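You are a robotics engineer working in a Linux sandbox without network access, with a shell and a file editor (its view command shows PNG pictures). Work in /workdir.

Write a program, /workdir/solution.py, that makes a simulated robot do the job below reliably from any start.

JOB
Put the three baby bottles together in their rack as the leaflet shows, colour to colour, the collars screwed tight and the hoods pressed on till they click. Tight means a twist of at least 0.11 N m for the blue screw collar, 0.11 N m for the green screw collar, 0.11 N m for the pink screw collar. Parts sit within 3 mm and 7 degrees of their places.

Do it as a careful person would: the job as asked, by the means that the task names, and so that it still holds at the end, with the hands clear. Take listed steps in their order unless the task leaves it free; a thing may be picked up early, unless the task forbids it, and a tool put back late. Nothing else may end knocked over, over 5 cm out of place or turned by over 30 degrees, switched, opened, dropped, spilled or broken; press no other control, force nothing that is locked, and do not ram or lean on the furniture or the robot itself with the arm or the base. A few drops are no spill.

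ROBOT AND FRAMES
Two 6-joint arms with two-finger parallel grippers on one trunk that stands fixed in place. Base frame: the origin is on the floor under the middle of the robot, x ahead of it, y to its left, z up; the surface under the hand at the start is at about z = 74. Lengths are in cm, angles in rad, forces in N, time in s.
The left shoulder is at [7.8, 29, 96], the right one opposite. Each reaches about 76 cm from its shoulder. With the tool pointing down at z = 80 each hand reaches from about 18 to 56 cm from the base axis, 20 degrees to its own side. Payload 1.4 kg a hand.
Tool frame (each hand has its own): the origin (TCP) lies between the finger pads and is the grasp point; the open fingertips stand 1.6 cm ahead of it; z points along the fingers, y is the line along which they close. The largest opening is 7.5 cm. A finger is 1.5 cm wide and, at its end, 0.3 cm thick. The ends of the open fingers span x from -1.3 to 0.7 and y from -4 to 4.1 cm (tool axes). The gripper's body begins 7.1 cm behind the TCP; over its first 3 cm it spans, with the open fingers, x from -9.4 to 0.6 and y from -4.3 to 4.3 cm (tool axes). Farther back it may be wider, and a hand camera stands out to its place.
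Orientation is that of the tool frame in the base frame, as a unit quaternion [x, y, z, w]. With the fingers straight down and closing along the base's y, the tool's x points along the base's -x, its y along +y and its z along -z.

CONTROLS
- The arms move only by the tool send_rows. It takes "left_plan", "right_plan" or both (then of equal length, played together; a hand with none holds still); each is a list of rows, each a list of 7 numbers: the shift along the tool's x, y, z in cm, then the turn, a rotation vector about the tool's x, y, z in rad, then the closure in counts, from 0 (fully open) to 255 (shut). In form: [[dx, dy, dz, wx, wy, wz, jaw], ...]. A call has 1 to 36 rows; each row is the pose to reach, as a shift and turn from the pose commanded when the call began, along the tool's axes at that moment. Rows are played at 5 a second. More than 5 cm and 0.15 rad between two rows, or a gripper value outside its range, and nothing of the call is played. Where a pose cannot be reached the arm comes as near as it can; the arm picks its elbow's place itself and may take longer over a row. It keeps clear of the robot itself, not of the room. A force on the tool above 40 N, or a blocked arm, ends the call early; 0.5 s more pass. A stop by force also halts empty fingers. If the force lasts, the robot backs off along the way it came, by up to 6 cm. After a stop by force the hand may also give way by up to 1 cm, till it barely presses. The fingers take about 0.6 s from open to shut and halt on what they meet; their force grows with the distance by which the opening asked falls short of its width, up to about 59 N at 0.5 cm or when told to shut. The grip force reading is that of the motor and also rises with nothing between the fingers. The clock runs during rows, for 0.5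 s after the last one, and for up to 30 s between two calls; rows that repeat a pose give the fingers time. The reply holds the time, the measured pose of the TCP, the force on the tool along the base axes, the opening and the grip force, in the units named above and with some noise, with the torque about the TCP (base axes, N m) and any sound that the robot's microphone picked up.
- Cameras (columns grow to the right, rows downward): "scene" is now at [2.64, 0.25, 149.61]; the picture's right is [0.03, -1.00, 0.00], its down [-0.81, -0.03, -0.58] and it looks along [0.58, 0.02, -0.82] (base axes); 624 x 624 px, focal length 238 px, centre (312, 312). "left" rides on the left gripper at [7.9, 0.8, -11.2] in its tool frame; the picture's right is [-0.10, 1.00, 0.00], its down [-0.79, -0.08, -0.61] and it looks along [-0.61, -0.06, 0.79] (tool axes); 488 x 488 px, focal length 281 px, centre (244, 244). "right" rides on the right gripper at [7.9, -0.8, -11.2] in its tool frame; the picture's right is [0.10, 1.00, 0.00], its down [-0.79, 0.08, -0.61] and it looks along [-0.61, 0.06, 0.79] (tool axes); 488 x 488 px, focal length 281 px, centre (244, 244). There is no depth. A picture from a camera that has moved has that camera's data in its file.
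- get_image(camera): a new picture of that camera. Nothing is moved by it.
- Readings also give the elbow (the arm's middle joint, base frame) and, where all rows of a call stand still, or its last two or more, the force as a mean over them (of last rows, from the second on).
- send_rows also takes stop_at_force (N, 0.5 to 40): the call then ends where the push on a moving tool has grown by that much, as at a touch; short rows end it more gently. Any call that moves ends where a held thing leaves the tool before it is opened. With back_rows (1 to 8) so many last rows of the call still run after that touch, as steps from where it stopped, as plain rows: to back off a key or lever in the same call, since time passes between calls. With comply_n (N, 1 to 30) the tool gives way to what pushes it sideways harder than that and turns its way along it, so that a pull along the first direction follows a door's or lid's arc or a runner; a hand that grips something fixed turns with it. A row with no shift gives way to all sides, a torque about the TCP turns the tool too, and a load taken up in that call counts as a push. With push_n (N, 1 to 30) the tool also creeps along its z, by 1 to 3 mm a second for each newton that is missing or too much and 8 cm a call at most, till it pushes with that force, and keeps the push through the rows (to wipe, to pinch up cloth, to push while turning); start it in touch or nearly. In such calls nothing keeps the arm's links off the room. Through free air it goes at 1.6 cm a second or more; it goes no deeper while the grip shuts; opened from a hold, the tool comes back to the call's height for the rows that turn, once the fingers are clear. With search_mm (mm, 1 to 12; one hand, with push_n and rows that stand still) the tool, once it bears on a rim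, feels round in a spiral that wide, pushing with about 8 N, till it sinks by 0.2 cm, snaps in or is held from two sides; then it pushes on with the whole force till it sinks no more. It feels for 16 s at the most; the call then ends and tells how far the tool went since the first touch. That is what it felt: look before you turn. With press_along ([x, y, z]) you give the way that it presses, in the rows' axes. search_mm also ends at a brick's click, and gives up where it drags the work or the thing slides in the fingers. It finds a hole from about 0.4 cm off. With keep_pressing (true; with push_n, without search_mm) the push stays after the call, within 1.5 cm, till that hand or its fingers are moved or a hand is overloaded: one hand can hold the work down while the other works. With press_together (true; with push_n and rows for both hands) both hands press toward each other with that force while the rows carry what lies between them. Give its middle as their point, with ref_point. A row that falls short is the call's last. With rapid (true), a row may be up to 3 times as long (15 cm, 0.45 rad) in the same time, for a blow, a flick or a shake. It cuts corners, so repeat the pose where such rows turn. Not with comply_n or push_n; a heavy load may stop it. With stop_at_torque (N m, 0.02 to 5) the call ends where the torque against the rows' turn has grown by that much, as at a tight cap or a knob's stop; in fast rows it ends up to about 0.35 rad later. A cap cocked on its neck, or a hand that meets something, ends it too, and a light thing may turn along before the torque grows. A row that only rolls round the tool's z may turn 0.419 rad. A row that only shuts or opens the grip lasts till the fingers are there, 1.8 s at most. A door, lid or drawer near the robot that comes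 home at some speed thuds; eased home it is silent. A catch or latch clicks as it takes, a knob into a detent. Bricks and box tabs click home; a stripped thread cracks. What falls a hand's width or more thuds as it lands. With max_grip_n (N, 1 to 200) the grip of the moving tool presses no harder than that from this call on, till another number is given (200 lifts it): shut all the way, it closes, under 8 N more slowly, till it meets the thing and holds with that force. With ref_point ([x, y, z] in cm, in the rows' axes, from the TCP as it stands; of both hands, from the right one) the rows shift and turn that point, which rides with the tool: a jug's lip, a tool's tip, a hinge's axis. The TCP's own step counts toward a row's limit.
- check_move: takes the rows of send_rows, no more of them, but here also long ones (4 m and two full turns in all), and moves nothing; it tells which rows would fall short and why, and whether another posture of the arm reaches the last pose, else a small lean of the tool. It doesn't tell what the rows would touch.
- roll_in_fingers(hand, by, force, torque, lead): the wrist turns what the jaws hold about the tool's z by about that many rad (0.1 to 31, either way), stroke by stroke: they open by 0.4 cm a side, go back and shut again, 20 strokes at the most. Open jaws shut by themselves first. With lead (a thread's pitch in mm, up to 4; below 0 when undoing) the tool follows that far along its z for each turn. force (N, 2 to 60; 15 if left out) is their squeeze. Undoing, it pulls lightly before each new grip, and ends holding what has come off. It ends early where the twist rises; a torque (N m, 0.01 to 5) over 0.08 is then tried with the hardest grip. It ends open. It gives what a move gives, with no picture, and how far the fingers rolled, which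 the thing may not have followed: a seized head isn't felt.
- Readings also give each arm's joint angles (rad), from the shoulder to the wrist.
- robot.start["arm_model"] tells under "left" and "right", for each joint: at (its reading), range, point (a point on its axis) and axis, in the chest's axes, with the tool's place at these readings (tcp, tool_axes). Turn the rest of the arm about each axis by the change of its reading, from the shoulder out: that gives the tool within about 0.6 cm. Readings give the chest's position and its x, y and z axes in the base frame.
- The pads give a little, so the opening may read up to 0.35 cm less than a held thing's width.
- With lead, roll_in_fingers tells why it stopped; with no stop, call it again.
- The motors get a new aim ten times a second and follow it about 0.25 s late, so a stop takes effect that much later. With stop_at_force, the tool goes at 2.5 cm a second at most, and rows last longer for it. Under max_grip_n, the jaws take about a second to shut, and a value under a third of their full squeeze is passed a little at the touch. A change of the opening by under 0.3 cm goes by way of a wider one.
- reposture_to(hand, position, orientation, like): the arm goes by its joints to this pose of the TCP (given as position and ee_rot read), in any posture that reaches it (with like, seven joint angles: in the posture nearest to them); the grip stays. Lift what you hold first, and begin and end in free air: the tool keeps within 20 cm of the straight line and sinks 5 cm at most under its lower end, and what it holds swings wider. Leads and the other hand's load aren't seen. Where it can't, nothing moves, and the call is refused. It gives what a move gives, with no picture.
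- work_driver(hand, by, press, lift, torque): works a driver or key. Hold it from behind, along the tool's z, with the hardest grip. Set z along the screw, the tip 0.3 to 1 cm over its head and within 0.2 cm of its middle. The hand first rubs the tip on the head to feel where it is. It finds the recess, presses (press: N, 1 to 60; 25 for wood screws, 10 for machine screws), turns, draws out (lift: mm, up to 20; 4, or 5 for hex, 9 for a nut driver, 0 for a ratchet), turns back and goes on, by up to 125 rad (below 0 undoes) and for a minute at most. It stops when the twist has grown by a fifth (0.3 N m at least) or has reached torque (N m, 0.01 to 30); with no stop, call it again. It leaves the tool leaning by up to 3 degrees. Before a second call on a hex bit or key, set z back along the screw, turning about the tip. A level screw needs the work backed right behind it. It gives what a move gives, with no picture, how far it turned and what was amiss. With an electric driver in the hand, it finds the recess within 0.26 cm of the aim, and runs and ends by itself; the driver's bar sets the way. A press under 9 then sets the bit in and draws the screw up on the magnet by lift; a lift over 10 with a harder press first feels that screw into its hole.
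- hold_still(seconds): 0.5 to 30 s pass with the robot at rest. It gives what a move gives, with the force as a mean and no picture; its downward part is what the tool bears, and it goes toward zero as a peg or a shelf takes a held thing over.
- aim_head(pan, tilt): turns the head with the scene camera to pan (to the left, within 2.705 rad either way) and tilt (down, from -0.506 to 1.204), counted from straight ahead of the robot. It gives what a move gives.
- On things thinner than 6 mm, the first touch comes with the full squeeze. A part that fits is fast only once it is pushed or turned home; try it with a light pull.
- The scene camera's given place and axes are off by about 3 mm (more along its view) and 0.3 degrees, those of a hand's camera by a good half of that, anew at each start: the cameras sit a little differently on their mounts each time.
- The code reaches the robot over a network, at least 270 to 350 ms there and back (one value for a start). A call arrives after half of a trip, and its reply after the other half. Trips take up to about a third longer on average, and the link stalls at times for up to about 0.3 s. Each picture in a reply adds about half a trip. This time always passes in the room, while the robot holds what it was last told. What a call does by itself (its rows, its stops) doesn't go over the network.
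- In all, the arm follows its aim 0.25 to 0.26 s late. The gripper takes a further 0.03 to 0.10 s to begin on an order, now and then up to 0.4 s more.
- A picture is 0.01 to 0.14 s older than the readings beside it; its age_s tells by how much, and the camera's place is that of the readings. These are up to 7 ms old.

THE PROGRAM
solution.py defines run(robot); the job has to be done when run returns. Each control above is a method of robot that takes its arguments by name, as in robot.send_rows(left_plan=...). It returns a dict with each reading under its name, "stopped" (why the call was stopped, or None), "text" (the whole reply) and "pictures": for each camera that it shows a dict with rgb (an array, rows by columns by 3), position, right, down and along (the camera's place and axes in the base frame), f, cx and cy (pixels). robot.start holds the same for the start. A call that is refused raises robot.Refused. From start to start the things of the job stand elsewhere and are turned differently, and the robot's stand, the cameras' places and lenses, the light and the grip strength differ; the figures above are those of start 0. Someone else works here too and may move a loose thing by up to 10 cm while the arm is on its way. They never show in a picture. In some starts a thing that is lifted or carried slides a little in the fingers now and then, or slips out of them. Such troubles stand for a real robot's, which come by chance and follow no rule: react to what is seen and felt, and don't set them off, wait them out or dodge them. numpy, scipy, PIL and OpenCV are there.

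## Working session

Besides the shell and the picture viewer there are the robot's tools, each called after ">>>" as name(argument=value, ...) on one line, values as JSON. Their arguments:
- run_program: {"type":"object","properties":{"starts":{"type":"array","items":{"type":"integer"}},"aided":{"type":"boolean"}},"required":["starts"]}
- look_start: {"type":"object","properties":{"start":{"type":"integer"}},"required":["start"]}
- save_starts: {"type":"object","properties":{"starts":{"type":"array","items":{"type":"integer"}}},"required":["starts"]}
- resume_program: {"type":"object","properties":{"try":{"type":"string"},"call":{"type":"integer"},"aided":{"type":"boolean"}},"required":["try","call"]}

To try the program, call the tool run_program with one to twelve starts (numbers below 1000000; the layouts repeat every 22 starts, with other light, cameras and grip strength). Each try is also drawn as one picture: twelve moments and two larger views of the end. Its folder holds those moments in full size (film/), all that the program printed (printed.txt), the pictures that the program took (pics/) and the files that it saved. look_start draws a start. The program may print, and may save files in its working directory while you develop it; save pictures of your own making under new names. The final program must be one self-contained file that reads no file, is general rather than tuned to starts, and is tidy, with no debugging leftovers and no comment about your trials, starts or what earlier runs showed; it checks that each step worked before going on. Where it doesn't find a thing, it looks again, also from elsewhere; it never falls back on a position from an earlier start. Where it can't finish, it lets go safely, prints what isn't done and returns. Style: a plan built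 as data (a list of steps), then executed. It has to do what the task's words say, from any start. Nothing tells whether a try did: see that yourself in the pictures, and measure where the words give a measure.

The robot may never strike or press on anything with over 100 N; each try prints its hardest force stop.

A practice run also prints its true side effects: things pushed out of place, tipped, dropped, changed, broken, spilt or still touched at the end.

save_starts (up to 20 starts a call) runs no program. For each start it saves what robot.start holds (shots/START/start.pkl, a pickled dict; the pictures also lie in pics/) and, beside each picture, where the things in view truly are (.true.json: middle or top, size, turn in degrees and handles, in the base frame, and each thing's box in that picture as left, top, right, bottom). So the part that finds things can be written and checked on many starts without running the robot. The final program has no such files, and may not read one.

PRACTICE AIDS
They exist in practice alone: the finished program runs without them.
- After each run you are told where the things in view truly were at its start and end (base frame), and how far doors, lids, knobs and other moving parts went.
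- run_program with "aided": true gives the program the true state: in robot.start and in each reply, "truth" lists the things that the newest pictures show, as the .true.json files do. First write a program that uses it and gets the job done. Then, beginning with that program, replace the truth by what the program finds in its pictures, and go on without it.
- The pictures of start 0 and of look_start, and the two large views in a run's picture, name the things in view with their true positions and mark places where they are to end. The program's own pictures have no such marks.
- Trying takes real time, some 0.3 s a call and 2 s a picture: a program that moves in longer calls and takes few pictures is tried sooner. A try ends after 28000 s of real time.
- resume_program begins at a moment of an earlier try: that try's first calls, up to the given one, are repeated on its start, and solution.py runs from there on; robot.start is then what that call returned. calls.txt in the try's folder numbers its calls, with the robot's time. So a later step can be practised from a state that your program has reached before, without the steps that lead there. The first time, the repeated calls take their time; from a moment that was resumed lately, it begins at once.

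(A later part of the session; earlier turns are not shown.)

```bash
cd /workdir && cat src/60_world.py src/50_arm.py
```

```text
# ---------------------------------------------------------------------------
# The world: the things, the room round them and ways that keep clear of both.
# ---------------------------------------------------------------------------

PLATFORM = Thing("platform", shift(3.5, 0, 60), pieces=[Piece(Slab(25, 88, 30))])
ON_TABLE = np.array([1, 1, 0.02, 0.003, 0.003, 0.02])
FRONT_EDGE, FAR = -22.3, 4.0


class World:
    def __init__(self, robot):
        self.robot = robot
        self.estimate = Estimate()
        self.arms = [Arm(robot, "left", 1), Arm(robot, "right", -1)]
        self.arms[0].partner, self.arms[1].partner = self.arms[::-1]
        self.head = Mount()
        self.things, self.furniture, self.room, self.walls = [], [], [PLATFORM], []
        self.random = np.random.default_rng(0)
        self.estimate.reset(self.head, np.r_[0.3, 0.3, 0.4, rad([0.3] * 3)])
        for arm in self.arms:
            self.estimate.reset(arm, arm.error_prior())
            self.estimate.reset(arm.mount, np.r_[[0.15] * 3, rad([0.17] * 3)])

    def add(self, thing, spread):
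        self.things.append(thing)
        self.estimate.reset(thing, thing.scatter(spread))
        return thing

    def leeway(self, thing, spread):
        """The spread as it goes for a loose part: on the level, its height and its tilt are known."""
        return spread * ([1, 1, 0.2, 0.1, 0.1, 1] if on_the_level(thing.shape, thing.local, self.furniture) else 1)

    def furnish(self, view):
        """Find the rack, the two boards and the leaflet, and fence off the side wall; whether the rack was seen."""
        rings = [Piece(RING, (0, (1 - k) * RING_PITCH, 0), colour) for k, colour in enumerate(COLOURS)]
        rack = Thing("rack", shift(48, 0, TABLE), pieces=[Piece(PLATE)] + rings)
        if find_flat(view, rack, 26) < 0.2:
            return False
        self.rack = self.add(rack, 0.3 * ON_TABLE)
        self.furniture = [rack]
        for side in (1, -1):
            posts = [Piece(POST, (k * POST_PITCH, 0, 0)) for k in (-1, 0, 1) if side > 0]
            board = Thing("board", rack.local @ shift(0, 30 * side, 0), pieces=[Piece(BOARD, body="board")] + posts)
            if find_flat(view, board, 10) > 0.2:
                self.furniture.append(self.add(board, 0.3 * ON_TABLE))
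        fit = Fit(view, self.things, self.estimate)
        fit.refine((2, 2))
        fit.commit()
        self.walls = [(np.array([0, -1.0, 0]), -rack.local[1, 3] - 63)]
        self.leaflet = Thing("leaflet", rack.local @ shift(19.5, 0, 0.2) @ rot(1, rad(-61)) @ shift(15, 0, 0), pieces=[Piece(LEAFLET)])
        find_flat(view, self.leaflet, 18, 0.35)
        self.room.append(self.leaflet)
        return True

    def nearer_arm(self, point):
        return min(self.arms, key=lambda arm: norm(point - arm.base))

    def spots(self, step, margin=0):
        """Points all over the table round the furniture, but for those behind the leaflet."""
        spots = apply(self.rack.local, grid(np.arange(FRONT_EDGE - 1.6 * margin, 35 + margin, step), np.arange(-62 - 4 * margin, 62 + 3 * margin, step), [0]))
        behind = apply(inv(self.leaflet.local), spots)
        return spots[(behind[:, 0] < -LEAFLET.half[0] - 0.5) | (abs(behind[:, 1]) > LEAFLET.half[1] + 1)]

    def view(self, arm=None):
        name = arm.name if arm else "scene"
        if arm:
            arm.age(self.estimate)
        return View(self.robot.get_image(camera=name)["pictures"][name], arm.mount if arm else self.head, arm)

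    def align(self, view, doubted):
        """Fit a hand's picture; the doubted thing and others whose places are vague are searched for on their own."""
        fit = Fit(view, self.things, self.estimate)
        vague = [thing for thing in fit.things if thing is doubted or (thing.kind in SHAPES and len(fit.outlines[thing][0]) > 12 and
                 np.trace(self.estimate.of(thing)[:3, :3]) * view.scale(thing.middle()) ** 2 > 25)]
        fit.find_hand()
        fit.refine((4, 3), leave_out=vague)
        for thing in vague:
            fit.find_thing(thing)
        fit.refine((3, 3))
        fit.trace()
        fit.refine((2, 2), least=0.3)
        return fit

    def second_guess(self, fit, doubted, item, cov, merit, flip=np.eye(4)):
        """Fit the picture again with item freer by cov, or the doubted thing flipped, and keep that fit if it is clearly better."""
        found, before = fit.total, self.estimate.cov.copy()
        fit.nudge(-found)
        if doubted:
            doubted.local = doubted.local @ flip
        self.estimate.loosen(item, cov)
        wider = self.align(fit.view, doubted)
        if merit(wider) > merit(fit) + 0.12:
            return wider
        wider.nudge(-wider.total)
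        if doubted:
            doubted.local = doubted.local @ inv(flip)
        self.estimate.cov = before
        fit.nudge(found)
        return fit

    def look(self, arm, thing=None, spread=None, wider=(), either_way=False):
        """Correct the estimate by a picture. A thing may have moved by spread; if it matches poorly, by a wider one, or it is upside down."""
        def match(fit):
            return fit.support[thing]

        if thing:
            self.estimate.loosen(thing, thing.scatter(spread))
        fit = self.align(self.view(arm), thing)
        if fit.quality() < 0.7:
            cov = 0.5 * arm.error_prior() + np.diag(np.r_[np.zeros(21), [0.4] * 3, [0.02] * 3] ** 2)
            fit = self.second_guess(fit, thing, arm, cov, Fit.quality)
        if either_way and match(fit) < 0.8 and abs(unit(thing.middle() - fit.view.eye) @ thing.pose()[:3, 2]) < np.cos(rad(25)):
            fit = self.second_guess(fit, thing, thing, thing.scatter(spread), match, shift(0, 0, thing.shape.height) @ rot(0, np.pi))
        for spread, enough in zip(wider, (0.78, 0.5)):
            if match(fit) < enough:
                fit = self.second_guess(fit, thing, thing, thing.scatter(spread), match)
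        fit.commit()
        return fit

    def clearances(self, arm, q, width, held=None, ignore=()):
        """Gaps (cm) at the postures q: a column for the floor and one for each obstacle near; held are points in the tool's frame."""
        fingers = finger_points(FINGER_POINTS, width)
        hand = np.vstack([fingers, arm.spheres[:, :3]] + ([] if held is None else [held]))
        centres, sizes = arm.links(q)
        points = np.concatenate([apply(arm.tool(q), hand), centres], 1)
        radii = np.r_[np.zeros(len(fingers)), arm.spheres[:, 3], np.zeros(len(hand) - len(fingers) - len(arm.spheres)), sizes]
        gaps = [(points[..., 2] - TABLE - radii).min(1)]
        gaps += [(points @ normal - offset - radii * np.where(radii > 4, 1.5, 1)).min(1) for normal, offset in self.walls]
        low, high = points.min((0, 1)), points.max((0, 1))
        for thing in self.things + self.room:
            if thing.holder or thing in ignore:
                continue
            gap = np.full(len(q), FAR)
            for piece in thing.pieces:
                shape, pose = piece.shape, thing.pose() @ piece.offset
                middle = apply(pose, shape.middle[None])[0]
                box = (abs(axes(pose)) @ shape.half if isinstance(shape, Slab) else shape.reach) + FAR
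                if (middle + box + 6.5 > low).all() and (middle - box - 6.5 < high).all():
                    which, point = np.nonzero(abs(points[..., 2] - middle[2]) - radii < np.max(box * UP))
                    near = (abs(points[which, point] - middle) - radii[point, None] < box).all(1)
                    which, point = which[near], point[near]
                    column = gaps[0] if thing in self.furniture and piece is thing.pieces[0] else gap
                    np.minimum.at(column, which, shape.distance(apply(inv(pose), points[which, point])) - radii[point])
            if gap.min() < FAR:
                gaps.append(gap)
        return np.minimum(np.stack(gaps, 1), FAR)

    def apart(self, arm, q):
        """The gap between an arm at the postures q and the other arm."""
        def bulk(arm, q):
            centres, sizes = arm.links(q)
            hand = apply(forward(arm.base, q), np.array([[0, 0, -1], [-4.4, 0, -7], [-4.4, 0, -14], [7, 0, -12]]))
            return np.concatenate([centres, hand], -2), np.r_[sizes, 5, 7, 4, 3.5]

        (mine, r), (theirs, s) = bulk(arm, q), bulk(arm.partner, arm.partner.q)
        return (norm(mine[:, :, None] - theirs) - r[:, None] - s).min((1, 2))

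    def route(self, arm, goal, width):
        """Joint waypoints to goal that keep the arm and what it holds clear of everything."""
        held = apply(arm.held.local, arm.held.shape.skin) if arm.held else None
        ends = self.clearances(arm, np.array([arm.q, goal]), width, held).min(1)

        def shortfall(way):
            way = np.vstack([arm.q, way])
            counts = [int(abs((b - a) * [60, 50, 45, 25, 20, 12]).sum() / 2.5) + 2 for a, b in zip(way[:-1], way[1:])]
            q = np.vstack([np.linspace(a, b, n) for a, b, n in zip(way[:-1], way[1:], counts)])
            tcp = pos(forward(arm.base, q))
            needed = np.minimum(2.5, np.minimum(ends[0] + 0.2 * norm(tcp - tcp[0]), ends[1] + 0.2 * norm(tcp - tcp[-1])) - 0.25)
            gaps = np.minimum(self.clearances(arm, q, width, held).min(1), self.apart(arm, q) - 1)
            return max((needed - gaps).max(), 0)

        def raised(q, height):
            lifted, margin = arm.solve(shift(0, 0, height) @ arm.tool(q))
            return lifted if margin > 0.05 else q - height / 55 * np.array([0, 1, 0, 0, 0, 0])

        ways = [[goal]]
        for a, b in sorted(grid([0, 4, 8, 13, 19], [0, 4, 8, 13, 19]).tolist(), key=sum)[1:]:
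            ways.append([raised(arm.q, a)] * (a > 0) + [raised(goal, b)] * (b > 0) + [goal])
        for _ in range(40):
            a, b = raised(arm.q, self.random.uniform(3, 15)), raised(goal, self.random.uniform(3, 15))
            via = (a + b) / 2 + self.random.normal(size=6) * [0.15, 0.3, 0.3, 0.3, 0.3, 0.5] - [0, 0.25, 0, 0, 0, 0]
            ways.append([a, np.clip(via, JOINT_LOW + [0, 0.1, 0.6, 0.1, 0.1, 0.1], JOINT_HIGH - 0.1), b, goal])
        tried = []
        for way in ways:
            tried.append(shortfall(way))
            if tried[-1] == 0:
                return way
        if min(tried) > 0.7:
            raise Trouble("no free way was found")
        return ways[int(np.argmin(tried))]

    def travel(self, arm, goal, width=None):
        """Go to a posture (or a pose of the tool) by a free way, the fingers opening to width meanwhile."""
        if goal.ndim == 2:
            goal, margin = arm.solve(goal)
            if margin < 0:
                raise Trouble("the place is out of reach")
        arm.anchor()
        path = arm.joint_path(self.route(arm, goal, max(arm.width, width or 0)))
        jaws = None if width is None else [arm.jaw] * (len(path) // 3) + [arm.jaw_for(width)] * (len(path) - len(path) // 3)
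        arm.follow(path, jaws=jaws)

    def park(self, arm):
        posture = np.array([0.1 * arm.side, -0.45, 1.55, 1.35, 0, 0])
        if abs(arm.q - posture).max() > 0.1:
            self.travel(arm, posture)

    def peer(self, arm, target, far, lean, turn):
        """Look at a point from about this distance, lean and side (degrees); None if no free posture does that."""
        choices = grid(np.arange(-20, 71, 5), np.arange(-60, 61, 15), far * np.array([0.85, 1, 1.15]))
        out, camera = target - arm.base, np.array([7.9, 0.8 * arm.side, -11.2])
        tools = (shift(target) @ rot(2, np.arctan2(out[1], out[0]) + rad(choices[:, 1])) @ rot(1, np.pi - rad(choices[:, 0]))
                 @ shift(-camera - choices[:, 2:] * unit(np.array([-0.3, -0.03 * arm.side, 0.95]))))
        q, margin = arm.solve(tools)
        order = np.argsort(abs(choices - [lean, turn, far]) @ [1, 0.7, 115 / far])
        for k in order[(margin[order] > 0.1) & (tools[order, 2, 3] > TABLE + 10)]:
            if self.clearances(arm, q[k:k + 1], OPEN).min() > 3.5 and self.apart(arm, q[k:k + 1])[0] > 3:
                with suppress(Trouble):
                    self.travel(arm, q[k], OPEN)
                return self.look(arm)

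    def attach(self, arm, thing, spread):
        """A part goes with the fingers, which have pushed it to their middle."""
        local = inv(arm.tool()) @ thing.local
        thing.local = shift(0, local[1, 2] * (pos(local) @ local[:3, 2]) - local[1, 3], 0) @ local
        thing.holder, arm.held, arm.gripped = arm, thing, arm.width
        self.estimate.reset(thing, thing.scatter(spread))

    def detach(self, arm, pose, spread):
        thing = arm.held
        thing.local, thing.holder, arm.held = pose, None, None
        self.estimate.reset(thing, thing.scatter(spread))
# ---------------------------------------------------------------------------
# An arm: where its tool truly is, and how to move it in spite of its friction.
# ---------------------------------------------------------------------------

ERROR_SPREAD = np.r_[rad([0.7, 4, 5, 5, 1.0, 3.5]), [0.2] * 15, [0.15] * 3, [rad(0.5)] * 3]
STIFFNESS = np.array([72, 72, 72, 17.5, 9, 9.0])
STICK_SLIP = np.array([0.002, 0.004, 0.006, 0.003, 0.0025, 0.003])
SUBSETS = grid(*[(0, 1)] * 6)
SHOULDER = np.eye(6)[1]
OPEN = 7.5

# A joint trails its motor's reading by the play of its gear and by a share of the lead that the command has.
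PLAY = np.array([0.00215, 0, 0, 0, 0, 0])
GIVE = np.array([0.05, 0.058, 0.02, 0.03, 0.08, 0.07])


class Arm:
    def __init__(self, robot, name, side):
        self.robot, self.name, self.side, self.partner = robot, name, side, None
        self.base = np.array([6.0, 30.0 * side, 96.0])
        self.error = np.zeros(len(ERROR_SPREAD))
        self.mount = Mount()
        self.held = self.work = None
        self.gripped = self.doubt = self.jaw = 0.0
        self.reading = self.command = self.play = np.zeros(6)
        self.extra_lead, self.lessons = np.zeros((2, 2, 6))
        self.read(robot.start, lost=True)
        self.seen_at = self.q
        self.camera = inv(forward(self.base, self.reading)) @ camera_pose(robot.start["pictures"][name])
        self.spheres = np.vstack([HAND_SPHERES, [8.4, 0.8 * side, -11.9, 1.75]])
        self.extremes = np.vstack([grid([0.7, -0.8], [-0.38, 0.38], [1.6], [0]), grid([-9], [-3.6, 3.6], [-6.4], [1.1]), self.spheres[-1]])

    def read(self, reply, lost=False):
        """Take in a reply; lost means that the robot has put the measured pose in place of its command."""
        angles = np.delete(reply[self.name + "_joint angles"], 2)
        q = (angles - [0, 0, 0, 0, np.pi / 2, 0]) * [-self.side, 1, 1, 1, -self.side, -self.side]
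        J = jacobian(self.base, q)[:3]
        q += J.T @ np.linalg.solve(J @ J.T + 400 * np.eye(3), reply[self.name + "_position"] - pos(forward(self.base, q)))
        self.play, self.reading = np.clip(self.play + q - self.reading, -PLAY, PLAY), q
        if lost:
            self.command, self.adrift = q, True
        self.q = q - self.play - GIVE * (self.command - q)
        self.width = reply[self.name + "_grip_width"]
        self.force = np.array(reply[self.name + "_wrist_force"])
        self.torque = np.array(reply[self.name + "_wrist_torque"])
        if self.work and ("snap" in reply["text"] or "click" in reply["text"]):
            self.work.clicked = True

    # The tool's true pose follows from offsets of the joints, a smooth field and a local rest.

    def error_prior(self):
        """The offsets of the joints mostly turn the tool: in the usual posture they shift it little."""
        cov = np.diag(ERROR_SPREAD ** 2)
        link = np.pad(jacobian(self.base, np.array([0, 0.3, 1.75, 1.05, 0, 0]))[:3], ((0, 0), (0, len(cov) - 6)))
        return cov - cov @ link.T @ np.linalg.solve(link @ cov @ link.T + 0.4 ** 2 * np.eye(3), link @ cov)

    def field(self, q):
        M = np.zeros(q.shape[:-1] + (6, len(ERROR_SPREAD) - 6))
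        terms = [1 + 0 * q[..., 0], q[..., 0] + 0.3 * self.side, 2 * (q[..., 1:4].sum(-1) - 2.6), q[..., 4], q[..., 2] - 1.4]
        M[..., :3, :-6] = np.concatenate([axes(rot(2, q[..., 0])) * term[..., None, None] for term in terms], -1)
        M[..., -6:] = np.eye(6)
        return M

    def error_map(self, q):
        return np.concatenate([jacobian(self.base, q + self.error[:6]), self.field(q)], -1)

    def nudge(self, d):
        self.error = self.error + d

    def age(self, estimate):
        """The local rest holds only near the posture where it was seen."""
        moved = difference(forward(self.base, self.seen_at), forward(self.base, self.q))
        keep = np.ones(len(self.error))
        keep[-6:] = np.exp(-(0.3 + norm(moved[:3]) + 20 * norm(moved[3:])) / 25)
        self.error = self.error * keep
        estimate.loosen(self, ERROR_SPREAD * np.sqrt(1 - keep ** 2), keep)
        self.seen_at = self.q

    def tool(self, q=None):
        q = self.q if q is None else q
        return displaced(forward(self.base, q + self.error[:6]), self.field(q) @ self.error[6:])

    def solve(self, T):
        """The joint angles at which the tool truly is at T, and their margin."""
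        q, margin = backward(self.base, T)
        for _ in range(2):
            q, margin = backward(self.base, displaced(T, -self.field(q) @ self.error[6:]))
            q = q - self.error[:6]
        return q, np.minimum(margin, slack(q))

    def links(self, q):
        """Spheres along the upper arm, the forearm and the wrist."""
        joints = skeleton(self.base, q + self.error[:6])
        spots = [(0, 0.6, 4.5), (0, 0.8, 4.5), (0, 1, 6.5), (1, 0.2, 6.5), (1, 0.4, 5.5), (1, 0.6, 5), (1, 0.8, 4.5), (1, 1, 5), (2, 0.6, 4.5), (2, 1, 4)]
        return np.stack([joints[..., k, :] * (1 - t) + joints[..., k + 1, :] * t for k, t, _ in spots], -2), np.array([r for *_, r in spots])

    def send(self, commands, jaws=None, **options):
        """Play commanded joint angles."""
        jaws = [self.jaw] * len(commands) if jaws is None else jaws
        rows, last = [], self.command
        for q, jaw in zip(np.clip(commands, JOINT_LOW + [0, 0, 0.3, 0, 0, 0], JOINT_HIGH), jaws):
            step = difference(forward(self.base, last), forward(self.base, q))
            pieces = int(max(norm(step[:3]) / 4.6, norm(step[3:]) / 0.14)) + 1
            rows += [(last + (q - last) * k / pieces, jaw) for k in range(1, pieces + 1)]
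            last = q
        for start in range(0, len(rows), 36):
            joints, jaws = zip(*rows[start:start + 36])
            steps = inv(forward(self.base, self.command)) @ forward(self.base, np.array(joints))
            plan = np.c_[pos(steps), turn_vector(axes(steps)), jaws].tolist()
            reply = self.robot.send_rows(**{self.name + "_plan": plan}, **options)
            self.command, self.jaw = joints[-1], jaws[-1]
            stopped = reply["stopped"] or ("short by" in reply["text"] and "out of reach")
            self.read(reply, lost=bool(stopped))
            if stopped:
                self.partner.read(reply, lost=True)
                raise Trouble(f"the {self.name} arm was stopped: {stopped}")

    def anchor(self):
        """Where the robot's command is known only roughly, set it anew."""
        if self.adrift:
            pose, self.command, self.adrift = forward(self.base, self.reading), self.reading, False
            self.read(self.robot.reposture_to(hand=self.name, position=pos(pose).tolist(), orientation=Rotation.from_matrix(axes(pose)).as_quat().tolist()))

    def lead(self, q, heading):
        """How far ahead of each joint its command has to be for it to slide that way (0: to stay put)."""
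        reach = norm(skeleton(0, q)[:, :2])
        friction = np.array([5.9, max(14, 0.66 * reach[2]), 16.5, 12.5 + 0.7 * abs(reach[3] - reach[2]), 11.5 + 6 * abs(q[4]), 13.8])
        sag = np.array([0, -2.5, -4, 0.5, 0, 0])
        back, ahead = self.extra_lead
        return (sag + heading * friction) * (1 + GIVE) / 1000 + heading * PLAY + (back * (1 - heading) + ahead * (1 + heading)) / 2

    def load(self, q, force):
        """How far beyond q the command has to lie for the TCP to push with this force."""
        return np.asarray(force) @ jacobian(self.base, q + self.error[:6])[..., :3, :] * (1 + GIVE) / STIFFNESS / 100

    def follow(self, path, load=0.0, jaws=None, rest=1, free=True):
        """Move the joints along path; from a short, free move, learn what lead they turned out to need."""
        before, last, heading, commands = self.q, self.q, np.zeros(6), []
        far = abs(path[-1] - before).max() > 0.25
        if far:
            self.extra_lead, self.lessons = 0.6 * self.extra_lead, 0 * self.lessons
        for q in path:
            moving = abs(q - last) > 0.0008
            heading, last = np.where(moving, np.sign(q - last), heading), np.where(moving, q, last)
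            commands.append(q + self.lead(q, heading))
        commands = list(np.array(commands) + load)
        self.send(commands + commands[-1:] * rest, None if jaws is None else list(jaws) + list(jaws[-1:]) * rest)
        if free and not far:
            driven, stuck = np.array([heading < 0, heading > 0]), abs(self.q - before) < 0.3 * abs(path[-1] - before)
            gain = np.where(stuck, 0.65, np.maximum(1 / (1.5 + self.lessons), 0.3))
            self.extra_lead = np.clip(self.extra_lead + driven * gain * np.clip(path[-1] - self.q, -0.012, 0.012), -0.02, 0.02)
            self.lessons = self.lessons + driven

    def joint_path(self, waypoints):
        """Rows through joint waypoints, easing in and out."""
        waypoints = np.vstack([self.q, waypoints])
        dense = np.vstack([np.linspace(a, b, 12, endpoint=False) for a, b in zip(waypoints[:-1], waypoints[1:])] + [waypoints[-1:]])
        poses = forward(self.base, dense)
        steps = difference(poses[:-1], poses[1:])
        length = np.r_[0, np.cumsum(np.maximum(norm(steps[:, :3]) / 4.2, norm(steps[:, 3:]) / 0.125) + 1e-6)]
        pace = np.ones(int(length[-1]) + 2)
        pace[[0, -1]] = 0.5
        marks = np.cumsum(pace) / pace.sum() * length[-1]
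        return np.stack([np.interp(marks, length, column) for column in dense.T], 1)

    def straight(self, goal, step=1.0):
        """Joint angles along the straight way from the tool's pose to goal, slowing down at the end."""
        start = self.tool()
        d = difference(start, goal)
        pace = np.r_[np.ones(int(max(norm(d[:3]) / step, norm(d[3:]) / 0.1)) + 1), 0.55, 0.2]
        path, margin = self.solve(displaced(start, d * (np.cumsum(pace) / pace.sum())[:, None]))
        if margin.min() < 0:
            raise Trouble("the way is out of reach")
        return path

    def withdraw(self, way):
        """Shift the tool by way, or by as much of that as is within reach."""
        path, margin = self.solve(shift(np.linspace(0, 1, 3 + int(norm(way) / 1.2))[1:, None] * way) @ self.tool())
        path = path[np.cumprod(margin > 0.02) > 0]
        if len(path):
            self.follow(path)

    def settle(self, goal, tolerance, height, tries, point=(0, 0, 0), way=UP, free=True):
        """Creep up on goal with as few joints as will bring a point of the tool there; a miss along way counts as height."""
        weights = np.diag(1 / np.array([tolerance, tolerance, height, rad(2), rad(2), rad(5)]))
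        weights[:2, 2] = -way[:2] / way[2] / tolerance
        for _ in range(tries):
            here = self.tool() @ shift(point)
            miss = weights @ difference(here, goal @ shift(point))
            if norm(miss) < 1:
                break
            J = weights @ difference(here, self.tool(self.q + 1e-4 * np.eye(6)) @ shift(point)).T / 1e-4
            parts = J * SUBSETS[:, None]
            moves = np.linalg.solve(np.swapaxes(parts, 1, 2) @ parts + 300 * np.eye(6), (miss @ parts)[..., None])[..., 0]
            cost = norm(miss - moves @ J.T) ** 2 + SUBSETS @ ((J * STICK_SLIP) ** 2).sum(0)
            cost[slack(self.q + moves) < 0.02] = np.inf
            if not SUBSETS[cost.argmin()].any():
                break
            self.follow(self.q + moves[cost.argmin()] * np.array([[0.6], [1]]), rest=0, free=free)

    def arc(self, point):
        """How a point of the tool shifts as the shoulder alone turns, and that turn, for each cm that the point rises."""
        way = np.diff(pos(self.tool(self.q + np.outer([0, 1e-4], SHOULDER)) @ shift(point)), axis=0)[0]
        return way / way[2], 1e-4 / way[2] * SHOULDER

    def dip(self, point, depths):
        """Lower a point of the tool through these depths by the shoulder alone, till it bears on something."""
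        start, turn = self.q[1], self.arc(point)[1][1]
        for k, depth in enumerate(depths):
            before = self.q[1]
            self.follow(self.q + np.outer([0.6, 1], SHOULDER) * (start - depth * turn - before), rest=0, free=False)
            if k and (before - self.q[1]) / turn < 0.4 * (depth - depths[k - 1]):
                break

    def sweep(self, path, force):
        """Bear down with this force, and go on doing so along path."""
        load = self.load(path, -force * UP)
        self.send(self.q + np.outer([0.25, 0.5, 0.75, 1], load[0]))
        self.follow(path, load, free=False)

    def relax(self):
        """Take the strain out of the joints."""
        self.send(self.q + np.outer([0.6, 0.3, 0], self.command - self.q))

    def wriggle(self, goal, force):
        """Bear down toward goal with this force to spare, going round in small circles."""
        start, turns = self.tool(), np.linspace(0, 2, 13)[1:]
        moves = np.outer(np.minimum(turns, 1), difference(start, goal))
        moves[:, :2] += 0.25 * np.minimum(1, 2.5 - 2.5 * abs(turns - 1))[:, None] * rot(2, 2 * np.pi * turns)[:, :2, 0]
        path = self.solve(displaced(start, moves))[0]
        self.follow(np.vstack([path, path[-1] + 0.002 * SHOULDER]), self.load(self.q, -force * UP), free=False)

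    def jaw_for(self, width):
        return float(np.clip(255 * (1 - (width - 0.05) / OPEN), 0, 255))

    def close(self, force):
        """Shut the fingers on whatever lies between them; a part that shifts under them may halt the first go."""
        for _ in range(2):
            with suppress(Trouble):
                return self.send([self.command] * 2, [255] * 2, max_grip_n=force)

    def open(self, width):
        """Open the fingers where the hand stands; the robot then takes the measured pose for its command."""
        self.send([self.reading])
        self.command, self.adrift = self.reading, True
        self.send([self.command] * 2, [self.jaw_for(width)] * 2)
```

```bash
cd /workdir && cat tmp/track.py | head -40; cat tmp/seg.sh; cat runs/042_start40/printed.txt | head -20; grep -n "^STEP" runs/042_start40/log.txt | head -40; ls runs/042_start40 | head -30
```

```text
from dev import *
run, name = sys.argv[1], sys.argv[2]; lo, hi = (int(a) for a in sys.argv[3:5]); last=None
for f in sorted(glob.glob(f'/workdir/runs/{run}/snap/*.pkl')):
    n=int(f[-8:-4])
    if lo<=n<=hi:
        w, arm, p, truth = restore(f)
        s=' '.join(f"{t['centre']} t{t['tilt']} y{t['yaw']};" for t in truth or [] if name in t['name'])
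        if s!=last: print(n, s)
        last=s
#!/bin/bash
# seg.sh run from to : compact log between call numbers
awk -v a=$2 -v b=$3 '{ if (match($0,/#[0-9]+/)) n=substr($0,RSTART+1,RLENGTH-1)+0; if (n>=a && n<=b) print }' runs/$1/log.txt | sed -E 's/ F \[[^]]*\] T \[[^]]*\]//; s/ dw \[[^]]*\]//; s/ t=[0-9.]+//; s/  +/ /g; s/\[ /[/g; s/ \]/]/g' | cut -c1-${4:-200}
seat bottle (green): the green bottle is not where it was
seat bottle (green): no grip takes the green bottle to its seat
seat bottle (green): no grip takes the green bottle to its seat
seat bottle (green): no grip takes the green bottle to its seat
seat bottle (green): no grip takes the green bottle to its seat
seat bottle (green): no grip takes the green bottle to its seat
not done: seat bottle (green)
not done: seat tube (green)
not done: seat insert (green)
not done: seat teat (green)
not done: seat collar (green)
not done: screw collar (green)
not done: seat hood (green)
not done: press hood (green)
1:STEP survey #0 t=0 cpu=0
52:STEP secure tube None #49 t=113.5 cpu=44
53:STEP seat bottle blue #49 t=113.5 cpu=44
91:STEP seat bottle green #76 t=169.8 cpu=52
101:STEP free_hands #79 t=174.5 cpu=57
103:STEP seat bottle green #80 t=182.0 cpu=57
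115:STEP free_hands #86 t=191.2 cpu=67
117:STEP seat bottle pink #87 t=203.4 cpu=67
151:STEP seat bottle green #109 t=242.1 cpu=72
156:STEP free_hands #109 t=242.1 cpu=74
158:STEP seat bottle green #110 t=247.4 cpu=74
163:STEP free_hands #110 t=247.4 cpu=76
165:STEP seat bottle green #111 t=251.5 cpu=76
170:STEP free_hands #111 t=251.5 cpu=77
171:STEP seat bottle green #111 t=251.5 cpu=77
176:STEP free_hands #111 t=251.5 cpu=79
177:STEP seat tube blue #111 t=251.5 cpu=79
211:STEP seat tube pink #137 t=298.6 cpu=83
241:STEP seat insert blue #162 t=340.4 cpu=87
275:STEP seat insert pink #191 t=384.6 cpu=92
303:STEP seat teat blue #214 t=422.3 cpu=95
344:STEP seat teat pink #243 t=471.4 cpu=99
377:STEP seat collar blue #268 t=511.6 cpu=103
413:STEP seat collar pink #295 t=555.6 cpu=107
447:STEP screw collar blue #322 t=599.4 cpu=110
483:STEP screw collar pink #385 t=746.3 cpu=114
530:STEP seat hood blue #459 t=904.7 cpu=117
558:STEP seat hood pink #482 t=942.3 cpu=120
587:STEP press hood blue #504 t=978.6 cpu=124
597:STEP press hood pink #512 t=996.8 cpu=124
607:STEP finish #519 t=1013.1 cpu=125
calls.pkl
calls.txt
film
film.png
log.txt
pics
printed.txt
snap
solution.py
step0000.pkl
step0049.pkl
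step0076.pkl
step0079.pkl
step0080.pkl
step0086.pkl
step0087.pkl
step0109.pkl
step0110.pkl
step0111.pkl
step0137.pkl
step0162.pkl
step0191.pkl
step0214.pkl
step0243.pkl
step0268.pkl
step0295.pkl
step0322.pkl
step0385.pkl
step0459.pkl
step0482.pkl
```

```bash
cd /workdir/tmp && python3 track.py 042_start40 "green bottle" 0 120 | head -20; python3 track.py 042_start40 "green" 0 120 | head -20; cd ..; sed -n 53,120p runs/042_start40/log.txt | cut -c1-260
```

```text
6 
6 [58.7, 28.8, 79.7] t0 y-1.0; [32.2, -27.7, 75.9] t13 y156.0; [80.7, -20.8, 76.4] t0 y12.0;
38 [70.3, 16.8, 76.6] t90 y-11.0; [32.2, -27.7, 75.9] t13 y156.0; [80.7, -20.8, 76.4] t0 y12.0;
41 [70.3, 16.8, 76.5] t90 y-11.0; [32.2, -27.7, 75.9] t13 y156.0; [80.7, -20.8, 76.4] t0 y12.0;
STEP seat bottle blue #49 t=113.5 cpu=44
PICK blue bottle [46.01 29.59 79.7 ] t0 left lean 12 w5.10 d0 final True fall 0.00 rest [51.18 11.8  74.8 ] t0
  #50 t=126.7 r 12r at [ 27.01 -32.6  115.44] miss [-0.15 -0.14  0.54] dq [ -4 -11 -10  -1   5   2] F [-1.3  1.7 -5.7] T [-0.02 -0.14  0.08] w 7.48
  #51 t=129.8 l 10r at [45.02 29.85 88.12] miss [-0.21  0.27 -0.13] dq [ 9 -1  7  0  6 10] F [1.6 0.9 2.3] T [-0.03  0.1  -0.07] w 7.01
   second guess arm 0.60 -> kept
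  #52 LOOK q=0.60 n=898 l dp [ 0.05 -0.06 -0.01] dw [-0.2 -0.1  0.1] blue bottle:[0.06 0.01 0.  ]/0d s0.92n211 ERR [-0.04 -0.2  -0.  ] t0/0
   seek tube r13 -> 0.63 [48.03 14.29 75.71] t85
   seek green bottle r13 -> 0.04 [58.57 28.55 79.7 ] t0
  #53 t=137.7 l 8r at [45.85 29.53 82.61] miss [-0.02 -0.07 -0.07] dq [-2  3 -1  1 -1  1] F [0.3 0.4 2.8] T [-0.1   0.08  0.05] w 7.01
   second guess arm 0.70 -> kept
  #54 LOOK q=0.70 n=741 l dp [-0.05 -0.02 -0.  ] dw [ 0.   0.2 -0.1] blue bottle:[ 0.03 -0.    0.  ]/2d s0.80n274 ERR [-0.02 -0.21 -0.  ] t0/0
  #55 t=141.0 l 5r at [46.09 29.49 81.48] miss [ 0.08 -0.1  -0.02] dq [-2  4 -6  4  2  4] F [ 0.  -0.6  2.7] T [-0.07  0.07 -0.09] w 7.01
  #56 closed 4.9 35.7
  #57 t=145.1 l 5r at [46.12 29.57 85.24] miss [ 0.05 -0.01 -0.09] dq [ 0  8 -8  6  1 -1] F [ 0.2 -0.2 -4.4] T [ 0.01 -0.09 -0.03] w 4.9
   second guess arm 0.69 -> kept
  #58 LOOK q=0.69 n=603 l dp [ 0.02 -0.    0.02] dw [-0.   0.  -0.1] blue bottle:[0.06 0.01 0.04]/0d s0.83n274 ERR [-0.01 -0.13 -0.02] t0/1
SET_IN blue bottle [46.09 29.57 83.58] t0 left lean 12 w5.00 d0 final True fall 0.00 rest [51.19 11.78 74.8 ] t0
  #59 t=148.8 l 6r at [50.97 11.41 86.12] miss [-0.24 -0.37 -0.27] dq [ -8  -1  13 -10   2  -7] F [-12.9   4.3  -2.2] T [ 0.03 -0.09  0.13] w 4.9
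  #60 LOOK q=0.80 n=985 l dp [-0.03 -0.08 -0.02] dw [ 0.5  0.1 -0.2] blue bottle:[ 0.   -0.01  0.  ]/0d s0.80n275 ERR [-0.1  -0.12  0.11] t1/1
  #61 t=151.5 l 4r at [51.1  11.84 83.85] miss [-0.11  0.06 -0.43] dq [-1  8  3 -2 -2  1] F [-4.2  1.3  2. ] T [0.08 0.02 0.06] w 4.9
  #62 LOOK q=0.78 n=1026 l dp [ 0.04  0.08 -0.17] dw [0.1 0.  0.2] blue bottle:[ 0.  0. -0.]/0d s0.82n277 ERR [-0.09 -0.26  0.11] t1/1
  #63 t=153.8 l 2r at [51.25 11.85 83.73] miss [-0.22  0.13 -0.52] dq [ 0 11  0  5  0  6] F [ 3.4 -0.6 -4.6] T [ 0.03  0.05 -0.12] w 4.9
  #64 t=155.2 l 2r at [51.73 11.59 84.67] miss [ 0.26 -0.13  0.41] dq [ 0 -9  0 -8  0 -5] F [ 9.7 -4.6 -0.9] T [ 0.08  0.1  -0.08] w 4.9
  #65 t=156.4 l 2r at [51.72 11.62 84.57] miss [ 0.25 -0.09  0.3 ] dq [ 0 -6  1 -8  0  0] F [-2.8  2.   1.6] T [-0.03 -0.07  0.08] w 4.9
  #66 t=157.7 l 2r at [51.51 11.7  84.28] miss [ 0.04 -0.02  0.02] dq [ 0  0  0 -1  0  1] F [-5.3  1.8  0.7] T [-0.02 -0.08  0.  ] w 4.9
  #67 LOOK q=0.77 n=1021 l dp [ 0.04 -0.01 -0.01] dw [-0.2 -0.1 -0. ] blue bottle:[ 0.  0. -0.]/0d s0.81n277 ERR [-0.04 -0.23  0.  ] t1/1
   DIP [0.76 1.33 1.91] offset [ 0.42 -0.17  2.91]
  #68 t=159.7 l 2r at [51.31 11.79 83.38] miss [-0.06  0.02 -0.15] dq [0 3 0 1 0 0] F [-3.6  2.6  1.7] T [0.01 0.06 0.01] w 4.9
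  #69 t=161.0 l 2r at [51.17 11.84 82.78] miss [-0.04  0.01 -0.18] dq [0 4 0 0 0 0] F [-10.1   4.2  -0.5] T [ 0.01 -0.02  0.01] w 4.9
  #70 t=162.2 l 2r at [51.19 11.82 82.18] miss [ 0.12 -0.06 -0.22] dq [ 0  5  0 -8  1  0] F [-10.6   3.4  -0.2] T [0.05 0.01 0.03] w 4.9
   dipped [-0.17  0.05  0.8 ]
  #71 LOOK q=0.83 n=963 l dp [ 0.05 -0.04 -0.05] dw [-0.  -0.1 -0.1] blue bottle:[-0.  0. -0.]/0d s0.82n248 ERR [-0.   -0.23 -0.04] t1/1
   sits True blue bottle [-0.01 -0.02  0.76] t1.1 1.62
  #72 t=164.8 l 4r at [51.27 11.79 81.44] miss [-0.03  0.02 -0.04] dq [ 0  3 -4  5 -1 -5] F [13.2 -4.7 -1. ] T [0.02 0.09 0.1 ] w 4.9
   ENTER blue bottle True
  #75 t=169.8 l 7r at [51.18 11.81 88.11] miss [-0.1   0.03  0.31] dq [  0 -13  12  -4   0   0] F [ 0.9  0.8 -4.3] T [-0.02 -0.08  0.01] w 6.84
  #76 LOOK q=0.83 n=957 l dp [-0.01  0.05 -0.  ] dw [ 0.1  0.  -0. ] blue bottle:[ 0.05  0.03 -0.  ]/0d s0.87n191 ERR [-0.06 -0.27 -0.  ] t0/0
   sits True blue bottle [ 0.04  0.05 -0.  ] t0.3
STEP seat bottle green #76 t=169.8 cpu=52
PICK green bottle [58.57 28.55 79.7 ] t0 left lean 24 w5.10 d0 final True fall 0.00 rest [51.19  2.48 74.8 ] t0
  #78 t=174.5 l 8r at [57.05 29.55 88.41] miss [-0.02  0.54  0.13] dq [ 9 -1 -4  6 -4 -1] F [10.8  0.2  0.5] T [0.01 0.1  0.11] w 6.95
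   second guess arm 0.40 -> kept
   second guess FLIP green bottle 0.08 -> kept
  #79 LOOK q=0.40 n=516 l dp [ 0.13 -0.12  0.12] dw [ 0.3 -0.1  0.5] green bottle:[0. 0. 0.]/0d s0.08n216 
   seek green bottle r2 -> 0.01 [58.57 28.55 79.7 ] t0
   seek green bottle r13 -> 0.01 [58.57 28.55 79.7 ] t0
TROUBLE seat bottle green the green bottle is not where it was
attempt:2087 < seat:1779 < pick:1855 < confirm:1730 < forget:1709
STEP free_hands #79 t=174.5 cpu=57
  #80 t=182.0 l 6r at [57.05 29.38 93.6 ] miss [-0.09 -0.04 -0.02] dq [ 0 -4  8 -3  2 -1] F [-13.1  -1.1  -3.3] T [ 0.02 -0.07 -0.01] w 6.95
STEP seat bottle green #80 t=182.0 cpu=57
  #81 t=183.9 l 4r at [52.57 28.96 94.45] miss [-0.02  0.02 -0.02] dq [ 2 -1  4 -2  3  1] F [-13.8   2.   -3.8] T [-0.05 -0.09 -0.14] w 7.41
  #82 LOOK q=0.84 n=483 l dp [-0.04 -0.04 -0.03] dw [-0.2  0.2 -0. ] 
  #83 t=187.2 l 7r at [49.86 23.99 88.41] miss [-0.15 -0.04 -0.09] dq [1 0 1 5 8 4] F [ 8.9 -1.4 -0.4] T [ 0.02  0.09 -0.13] w 7.41
  #84 LOOK q=0.73 n=431 l dp [0.03 0.02 0.08] dw [ 0.1 -0.3  0.2] 
  #85 t=191.2 l 10r at [50.4  33.71 88.49] miss [ 0.01  0.01 -0.01] dq [ -2   1  -1   0  -8 -10] F [-9.3 -2.7 -1.8] T [ 0.05 -0.05  0.11] w 7.41
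  #86 LOOK q=0.77 n=666 l dp [-0.05 -0.1   0.05] dw [-0.1  0.  -0.6] 
FOUND blue collar[ 48 -26]t0 green collar[ 32 -28]t13 pink collar[ 58 -38]t0 blue hood[ 50 -38]t1 green hood[ 81 -21]t0 pink hood[ 39 -18]t2 insert[38 -7]t0 insert[33  5]t0 insert[38  3]t0 pink bottle[54 57]t0 teat[ 50 -51]t0 teat[ 56 -18]t0 teat[ 35 -43]t3 tu
   plan green bottle cost inf legs 0 sites 2
   plan green bottle cost inf legs 0 sites 89
TROUBLE seat bottle green no grip takes the green bottle to its seat
attempt:2087 < seat:1777 < first_leg:1599
STEP free_hands #86 t=191.2 cpu=67
  #87 t=203.4 l 6r at [50.4  33.62 93.53] miss [ 0.09 -0.01  0.02] dq [ 0  0  0 -3  4  8] F [ 0.5  0.4 -4.7] T [ 0.01 -0.08 -0.06] w 7.41
STEP seat bottle pink #87 t=203.4 cpu=67
PICK pink bottle [53.7  57.23 78.9 ] t0 left lean 36 w5.10 d0 final True fall 0.00 rest [51.16 -6.84 74.8 ] t0
  #88 t=206.8 l 10r at [51.62 56.34 87.29] miss [ 0.02  0.21 -0.09] dq [ 5  4 -2 -5  6  5] F [-7.2 -5.2  0.8] T [-0.05  0.06 -0.15] w 6.95
  #89 LOOK q=0.85 n=333 l dp [-0.05 -0.01 -0.14] dw [-0.1  0.   0.2] pink bottle:[0.1  0.18 0.  ]/0d s0.83n223 ERR [0.1  0.01 0.  ] t0/0
```

View /workdir/runs/042_start40/film.png

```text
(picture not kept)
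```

```bash
cd /workdir; sed -n 1,52p runs/042_start40/log.txt | cut -c1-420; cd tmp; python3 track.py 042_start40 "tube" 0 60 | head -20; sed -n 20,50p ../runs/042_start40/calls.txt | cut -c1-250
```

```text
STEP survey #0 t=0 cpu=0
  #2 t=3.4 l 7r at [ 27.23  32.08 115.42] miss [-0.23 -0.07  0.5 ] dq [ -8 -14  -7   0 -10 -11] F [ 0.5 -2.4 -3.4] T [-0.12  0.11  0.05] w 7.51
  #4 t=6.9 r 7r at [ 27.12 -32.15 115.32] miss [-0.34  0.    0.4 ] dq [ -4 -22   2  -4  -4  -4] F [-1.5 -1.9 -6. ] T [-0.09 -0.12 -0.03] w 7.48
  #6 LOOK q=0.93 n=234  
  #7 t=12.1 l 8r at [ 38.34  15.17 100.41] miss [ 0.09 -0.27 -0.05] dq [ -2  13 -16   8   8   0] F [-6.7  3.  -4.8] T [-0.02 -0.07  0.09] w 7.51
   second guess arm 0.69 -> kept
  #8 LOOK q=0.69 n=450 l dp [-0.05 -0.14 -0.36] dw [ 0.2 -0.4  1.2] 
  #9 t=15.8 l 8r at [ 36.75  42.92 100.53] miss [-0.02  0.54  0.06] dq [  6   6 -11   3 -17   4] F [9.2 3.1 3.6] T [0.03 0.1  0.07] w 7.51
  #10 LOOK q=0.77 n=270 l dp [-0.13  0.08  0.05] dw [-0.9 -0.1  0.3] 
  #11 t=18.8 l 6r at [56.11 39.4  96.4 ] miss [ 0.09 -0.51 -0.25] dq [-10   6  -2   2   0  -5] F [-12.1  -1.5  -3.5] T [ 0.04  0.1  -0.08] w 7.51
  #12 LOOK q=0.78 n=184 l dp [-0.02 -0.17  0.16] dw [-0.4 -0.1 -0.2] 
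  #13 t=21.6 l 5r at [47.2  25.84 96.4 ] miss [ 0.03 -0.12  0.1 ] dq [-1  4 -9  8  5  1] F [ 9.7 -0.8  2.7] T [-0.11  0.12  0.04] w 7.51
  #14 LOOK q=0.74 n=489 l dp [ 0.05 -0.03  0.04] dw [ 0.1 -0.3 -0.2] 
  #15 t=25.0 l 8r at [28.83  9.2  92.99] miss [-0.13 -0.31 -0.05] dq [ -5   9 -10   5  10   7] F [ 3.5 -3.7  0.8] T [ 0.04  0.16 -0.12] w 7.51
  #16 LOOK q=0.80 n=531 l dp [-0.09  0.09  0.21] dw [ 0.2 -0.8  0.5] 
  #17 t=28.6 l 9r at [ 27.    31.9  115.41] miss [-0.39 -0.15  0.5 ] dq [-14 -22  -2  -1 -16 -19] F [ 0.6 -3.9 -4.2] T [ 0.02 -0.09  0.1 ] w 7.51
  #18 t=31.3 r 8r at [ 36.52 -12.39  99.46] miss [-0.09  0.06 -0.34] dq [ 5  7  4  0  3 -5] F [-6.1 -4.  -3.4] T [ 0.03  0.09 -0.06] w 7.48
  #19 LOOK q=0.83 n=410 r dp [-0.25 -0.24  0.35] dw [-0.4 -0.8 -2.9] 
  #20 t=34.8 r 8r at [ 36.65 -38.53 100.5 ] miss [ 0.06 -0.12  0.04] dq [-1  1 -3 -1  4  0] F [ 7.9 -1.7  3. ] T [-0.09 -0.05 -0.06] w 7.48
  #21 LOOK q=0.86 n=203 r dp [ 0.03 -0.39 -0.02] dw [-0.3 -0.3 -0.6] 
  #22 t=37.7 r 6r at [ 55.86 -36.26  96.27] miss [-0.01  0.02 -0.39] dq [  0  15 -13  11  -2   1] F [-12.5   0.6  -4.3] T [-0.1   0.11  0.04] w 7.48
  #23 LOOK q=0.96 n=140 r dp [-0.07 -0.02 -0.21] dw [0.  0.4 0.1] 
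  #24 t=40.4 r 5r at [ 47.3  -22.03  96.34] miss [-0.06  0.23  0.04] dq [ 4  4 -8  8 -3  8] F [10.1  1.4  3.1] T [0.03 0.11 0.09] w 7.48
  #25 LOOK q=0.79 n=422 r dp [-0.03 -0.    0.01] dw [ 0.  -0.1  0.2] 
  #26 t=43.6 r 7r at [28.55 -6.84 93.07] miss [-0.25 -0.1   0.03] dq [ -1 -11   7   2 -13 -11] F [3.3 4.1 1.5] T [-0.08  0.14  0.07] w 7.48
  #27 LOOK q=0.91 n=451 r dp [-0.36  0.04 -0.2 ] dw [-0.1 -0.6 -0.3] 
  #28 t=75.0 r 10r at [ 26.91 -32.31 115.38] miss [-0.22 -0.04  0.55] dq [  1 -13 -10   1   5   1] F [ 0.   1.6 -5.6] T [-0.06 -0.11 -0.09] w 7.48
  #29 t=77.9 l 9r at [38.8  24.03 91.05] miss [-0.05 -0.08 -0.28] dq [-1 10 -2  1  4 -2] F [-7.9  2.4 -2.2] T [ 0.1  -0.08  0.07] w 7.51
  #30 LOOK q=0.86 n=724 l dp [ 0.11 -0.14 -0.16] dw [-0.  -0.4 -0.1] 
  #31 t=81.6 l 8r at [39.67 52.85 91.25] miss [-0.15  0.45 -0.14] dq [ 8  5 -3 -3 -8 -2] F [-9.  -5.3 -1.6] T [-0.02  0.07  0.09] w 7.51
  #32 LOOK q=0.83 n=500 l dp [-0.08 -0.2   0.03] dw [-0.4  0.1  0. ] 
  #33 t=84.6 l 6r at [54.77 52.1  89.14] miss [ 0.04  0.15 -0.15] dq [  0  12 -17   9  -6   1] F [-12.8  -6.4  -2. ] T [-0.02  0.1   0.08] w 7.51
  #34 LOOK q=0.77 n=370 l dp [-0.04 -0.13 -0.01] dw [-0.1  0.   0.1] 
  #35 t=88.2 l 9r at [63.25 29.   86.4 ] miss [ 0.18 -0.45 -0.2 ] dq [ -6  16 -25  14   6   8] F [13.9 -1.8 -0.3] T [ 0.    0.13 -0.13] w 7.51
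   second guess arm 0.62 -> kept
  #36 LOOK q=0.62 n=195 l dp [ 0.01 -0.04 -0.01] dw [-0.2 -0.1 -0.1] 
  #37 t=92.0 l 9r at [50.88 14.1  87.33] miss [ 0.16 -0.01 -0.27] dq [  0  14 -13   6  -3  -1] F [ 9.6 -2.1 -0.2] T [0.06 0.08 0.11] w 7.51
   second guess arm 0.68 -> kept
  #38 LOOK q=0.68 n=714 l dp [ 0.07 -0.11 -0.14] dw [ 0.4 -0.3 -0.3] 
  #39 t=96.5 l 12r at [ 27.21  31.98 115.36] miss [-0.17  0.05  0.47] dq [ 10 -14  -5  -4   8  -1] F [ 0.5 -0.9 -4.7] T [ 0.07 -0.1   0.01] w 7.51
  #40 t=99.7 r 10r at [ 39.07 -19.22  91.16] miss [ 0.27 -0.08 -0.16] dq [ -3  14 -15   4   1  -9] F [-9.2 -4.5 -1.8] T [-0.03 -0.16 -0.04] w 7.48
  #41 LOOK q=0.90 n=687 r dp [ 0.03  0.03 -0.37] dw [-0.1 -0.3 -0. ] teat:[ 0.11 -0.41  0.02]/1d s0.90n10 
  #42 t=103.4 r 8r at [ 39.53 -48.25  91.65] miss [-0.3  -0.43  0.25] dq [-9 -5 -1  5 11 -5] F [ 8.1 -2.6  0.7] T [ 0.05  0.06 -0.1 ] w 7.48
  #43 LOOK q=0.88 n=520 r dp [ 0.12 -0.24 -0.06] dw [ 0.4 -0.2 -0.2] 
  #44 t=106.2 r 5r at [ 55.3  -47.28  89.48] miss [-0.9   0.24 -0.48] dq [  0 -18  50   4   4  -2] F [-13.2   5.2  -2.6] T [-0.03  0.1  -0.05] w 7.48
  #45 LOOK q=0.99 n=374 r dp [ 0.01  0.07 -0.21] dw [0.2 0.4 0.1] 
  #46 t=109.9 r 9r at [ 62.54 -25.08  86.27] miss [-0.08  0.38 -0.33] dq [ 6  8 -5  4 -5 -4] F [14.3  3.2 -0.4] T [0.03 0.17 0.11] w 7.48
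  #47 LOOK q=1.00 n=305 r dp [-0.01  0.01 -0.12] dw [ 0.1  0.1 -0.1] 
  #48 t=113.5 r 9r at [ 51.01 -10.14  87.46] miss [-0.01  0.02 -0.14] dq [ 1  6 -6  7  2 -1] F [ 8.8  3.4 -0.3] T [-0.09  0.14 -0.09] w 7.48
  #49 LOOK q=0.84 n=781 r dp [-0.11 -0.17 -0.03] dw [-0.4 -0.1  0.3] 
FOUND blue collar[ 48 -26]t0 green collar[ 32 -28]t13 pink collar[ 58 -38]t0 blue hood[ 50 -38]t1 green hood[ 81 -21]t0 pink hood[ 39 -18]t2 insert[38 -7]t0 insert[33  5]t0 insert[38  3]t0 blue bottle[46 30]t0 pink bottle[54 57]t0 teat[ 50 -51]t0 teat[ 56 -18]t0 teat[ 35 -43]t3 tube[37 21]t84 tube[35 37]t78 tube[53 20]t78 green bottle[59 29]t0 MISSING {}
STEP secure tube None #49 t=113.5 cpu=44
6 [35.2, 37.2, 76.1] t78 y170.0; [37.1, 21.5, 75.7] t84 y20.0; [52.9, 20.2, 76.1] t78 y-173.0;
38 [35.2, 37.2, 76.1] t78 y170.0; [36.9, 21.4, 75.7] t84 y19.0; [48.0, 14.6, 75.7] t84 y-80.0;
20 34.8 s send_rows
21 35.1 s get_image
22 37.7 s send_rows
23 38.0 s get_image
24 40.4 s send_rows
25 40.7 s get_image
26 43.6 s send_rows
27 43.9 s get_image
28 75.0 s send_rows
29 77.9 s send_rows
30 78.3 s get_image
31 81.6 s send_rows
32 81.9 s get_image
33 84.6 s send_rows
34 85.0 s get_image
35 88.2 s send_rows
36 88.6 s get_image
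37 92.0 s send_rows
38 92.3 s get_image
39 96.5 s send_rows
40 99.7 s send_rows
41 100.0 s get_image
42 103.4 s send_rows
43 103.7 s get_image
44 106.2 s send_rows
45 106.6 s get_image
46 109.9 s send_rows
47 110.2 s get_image
48 113.5 s send_rows
49 113.9 s get_image
50 126.7 s send_rows
```

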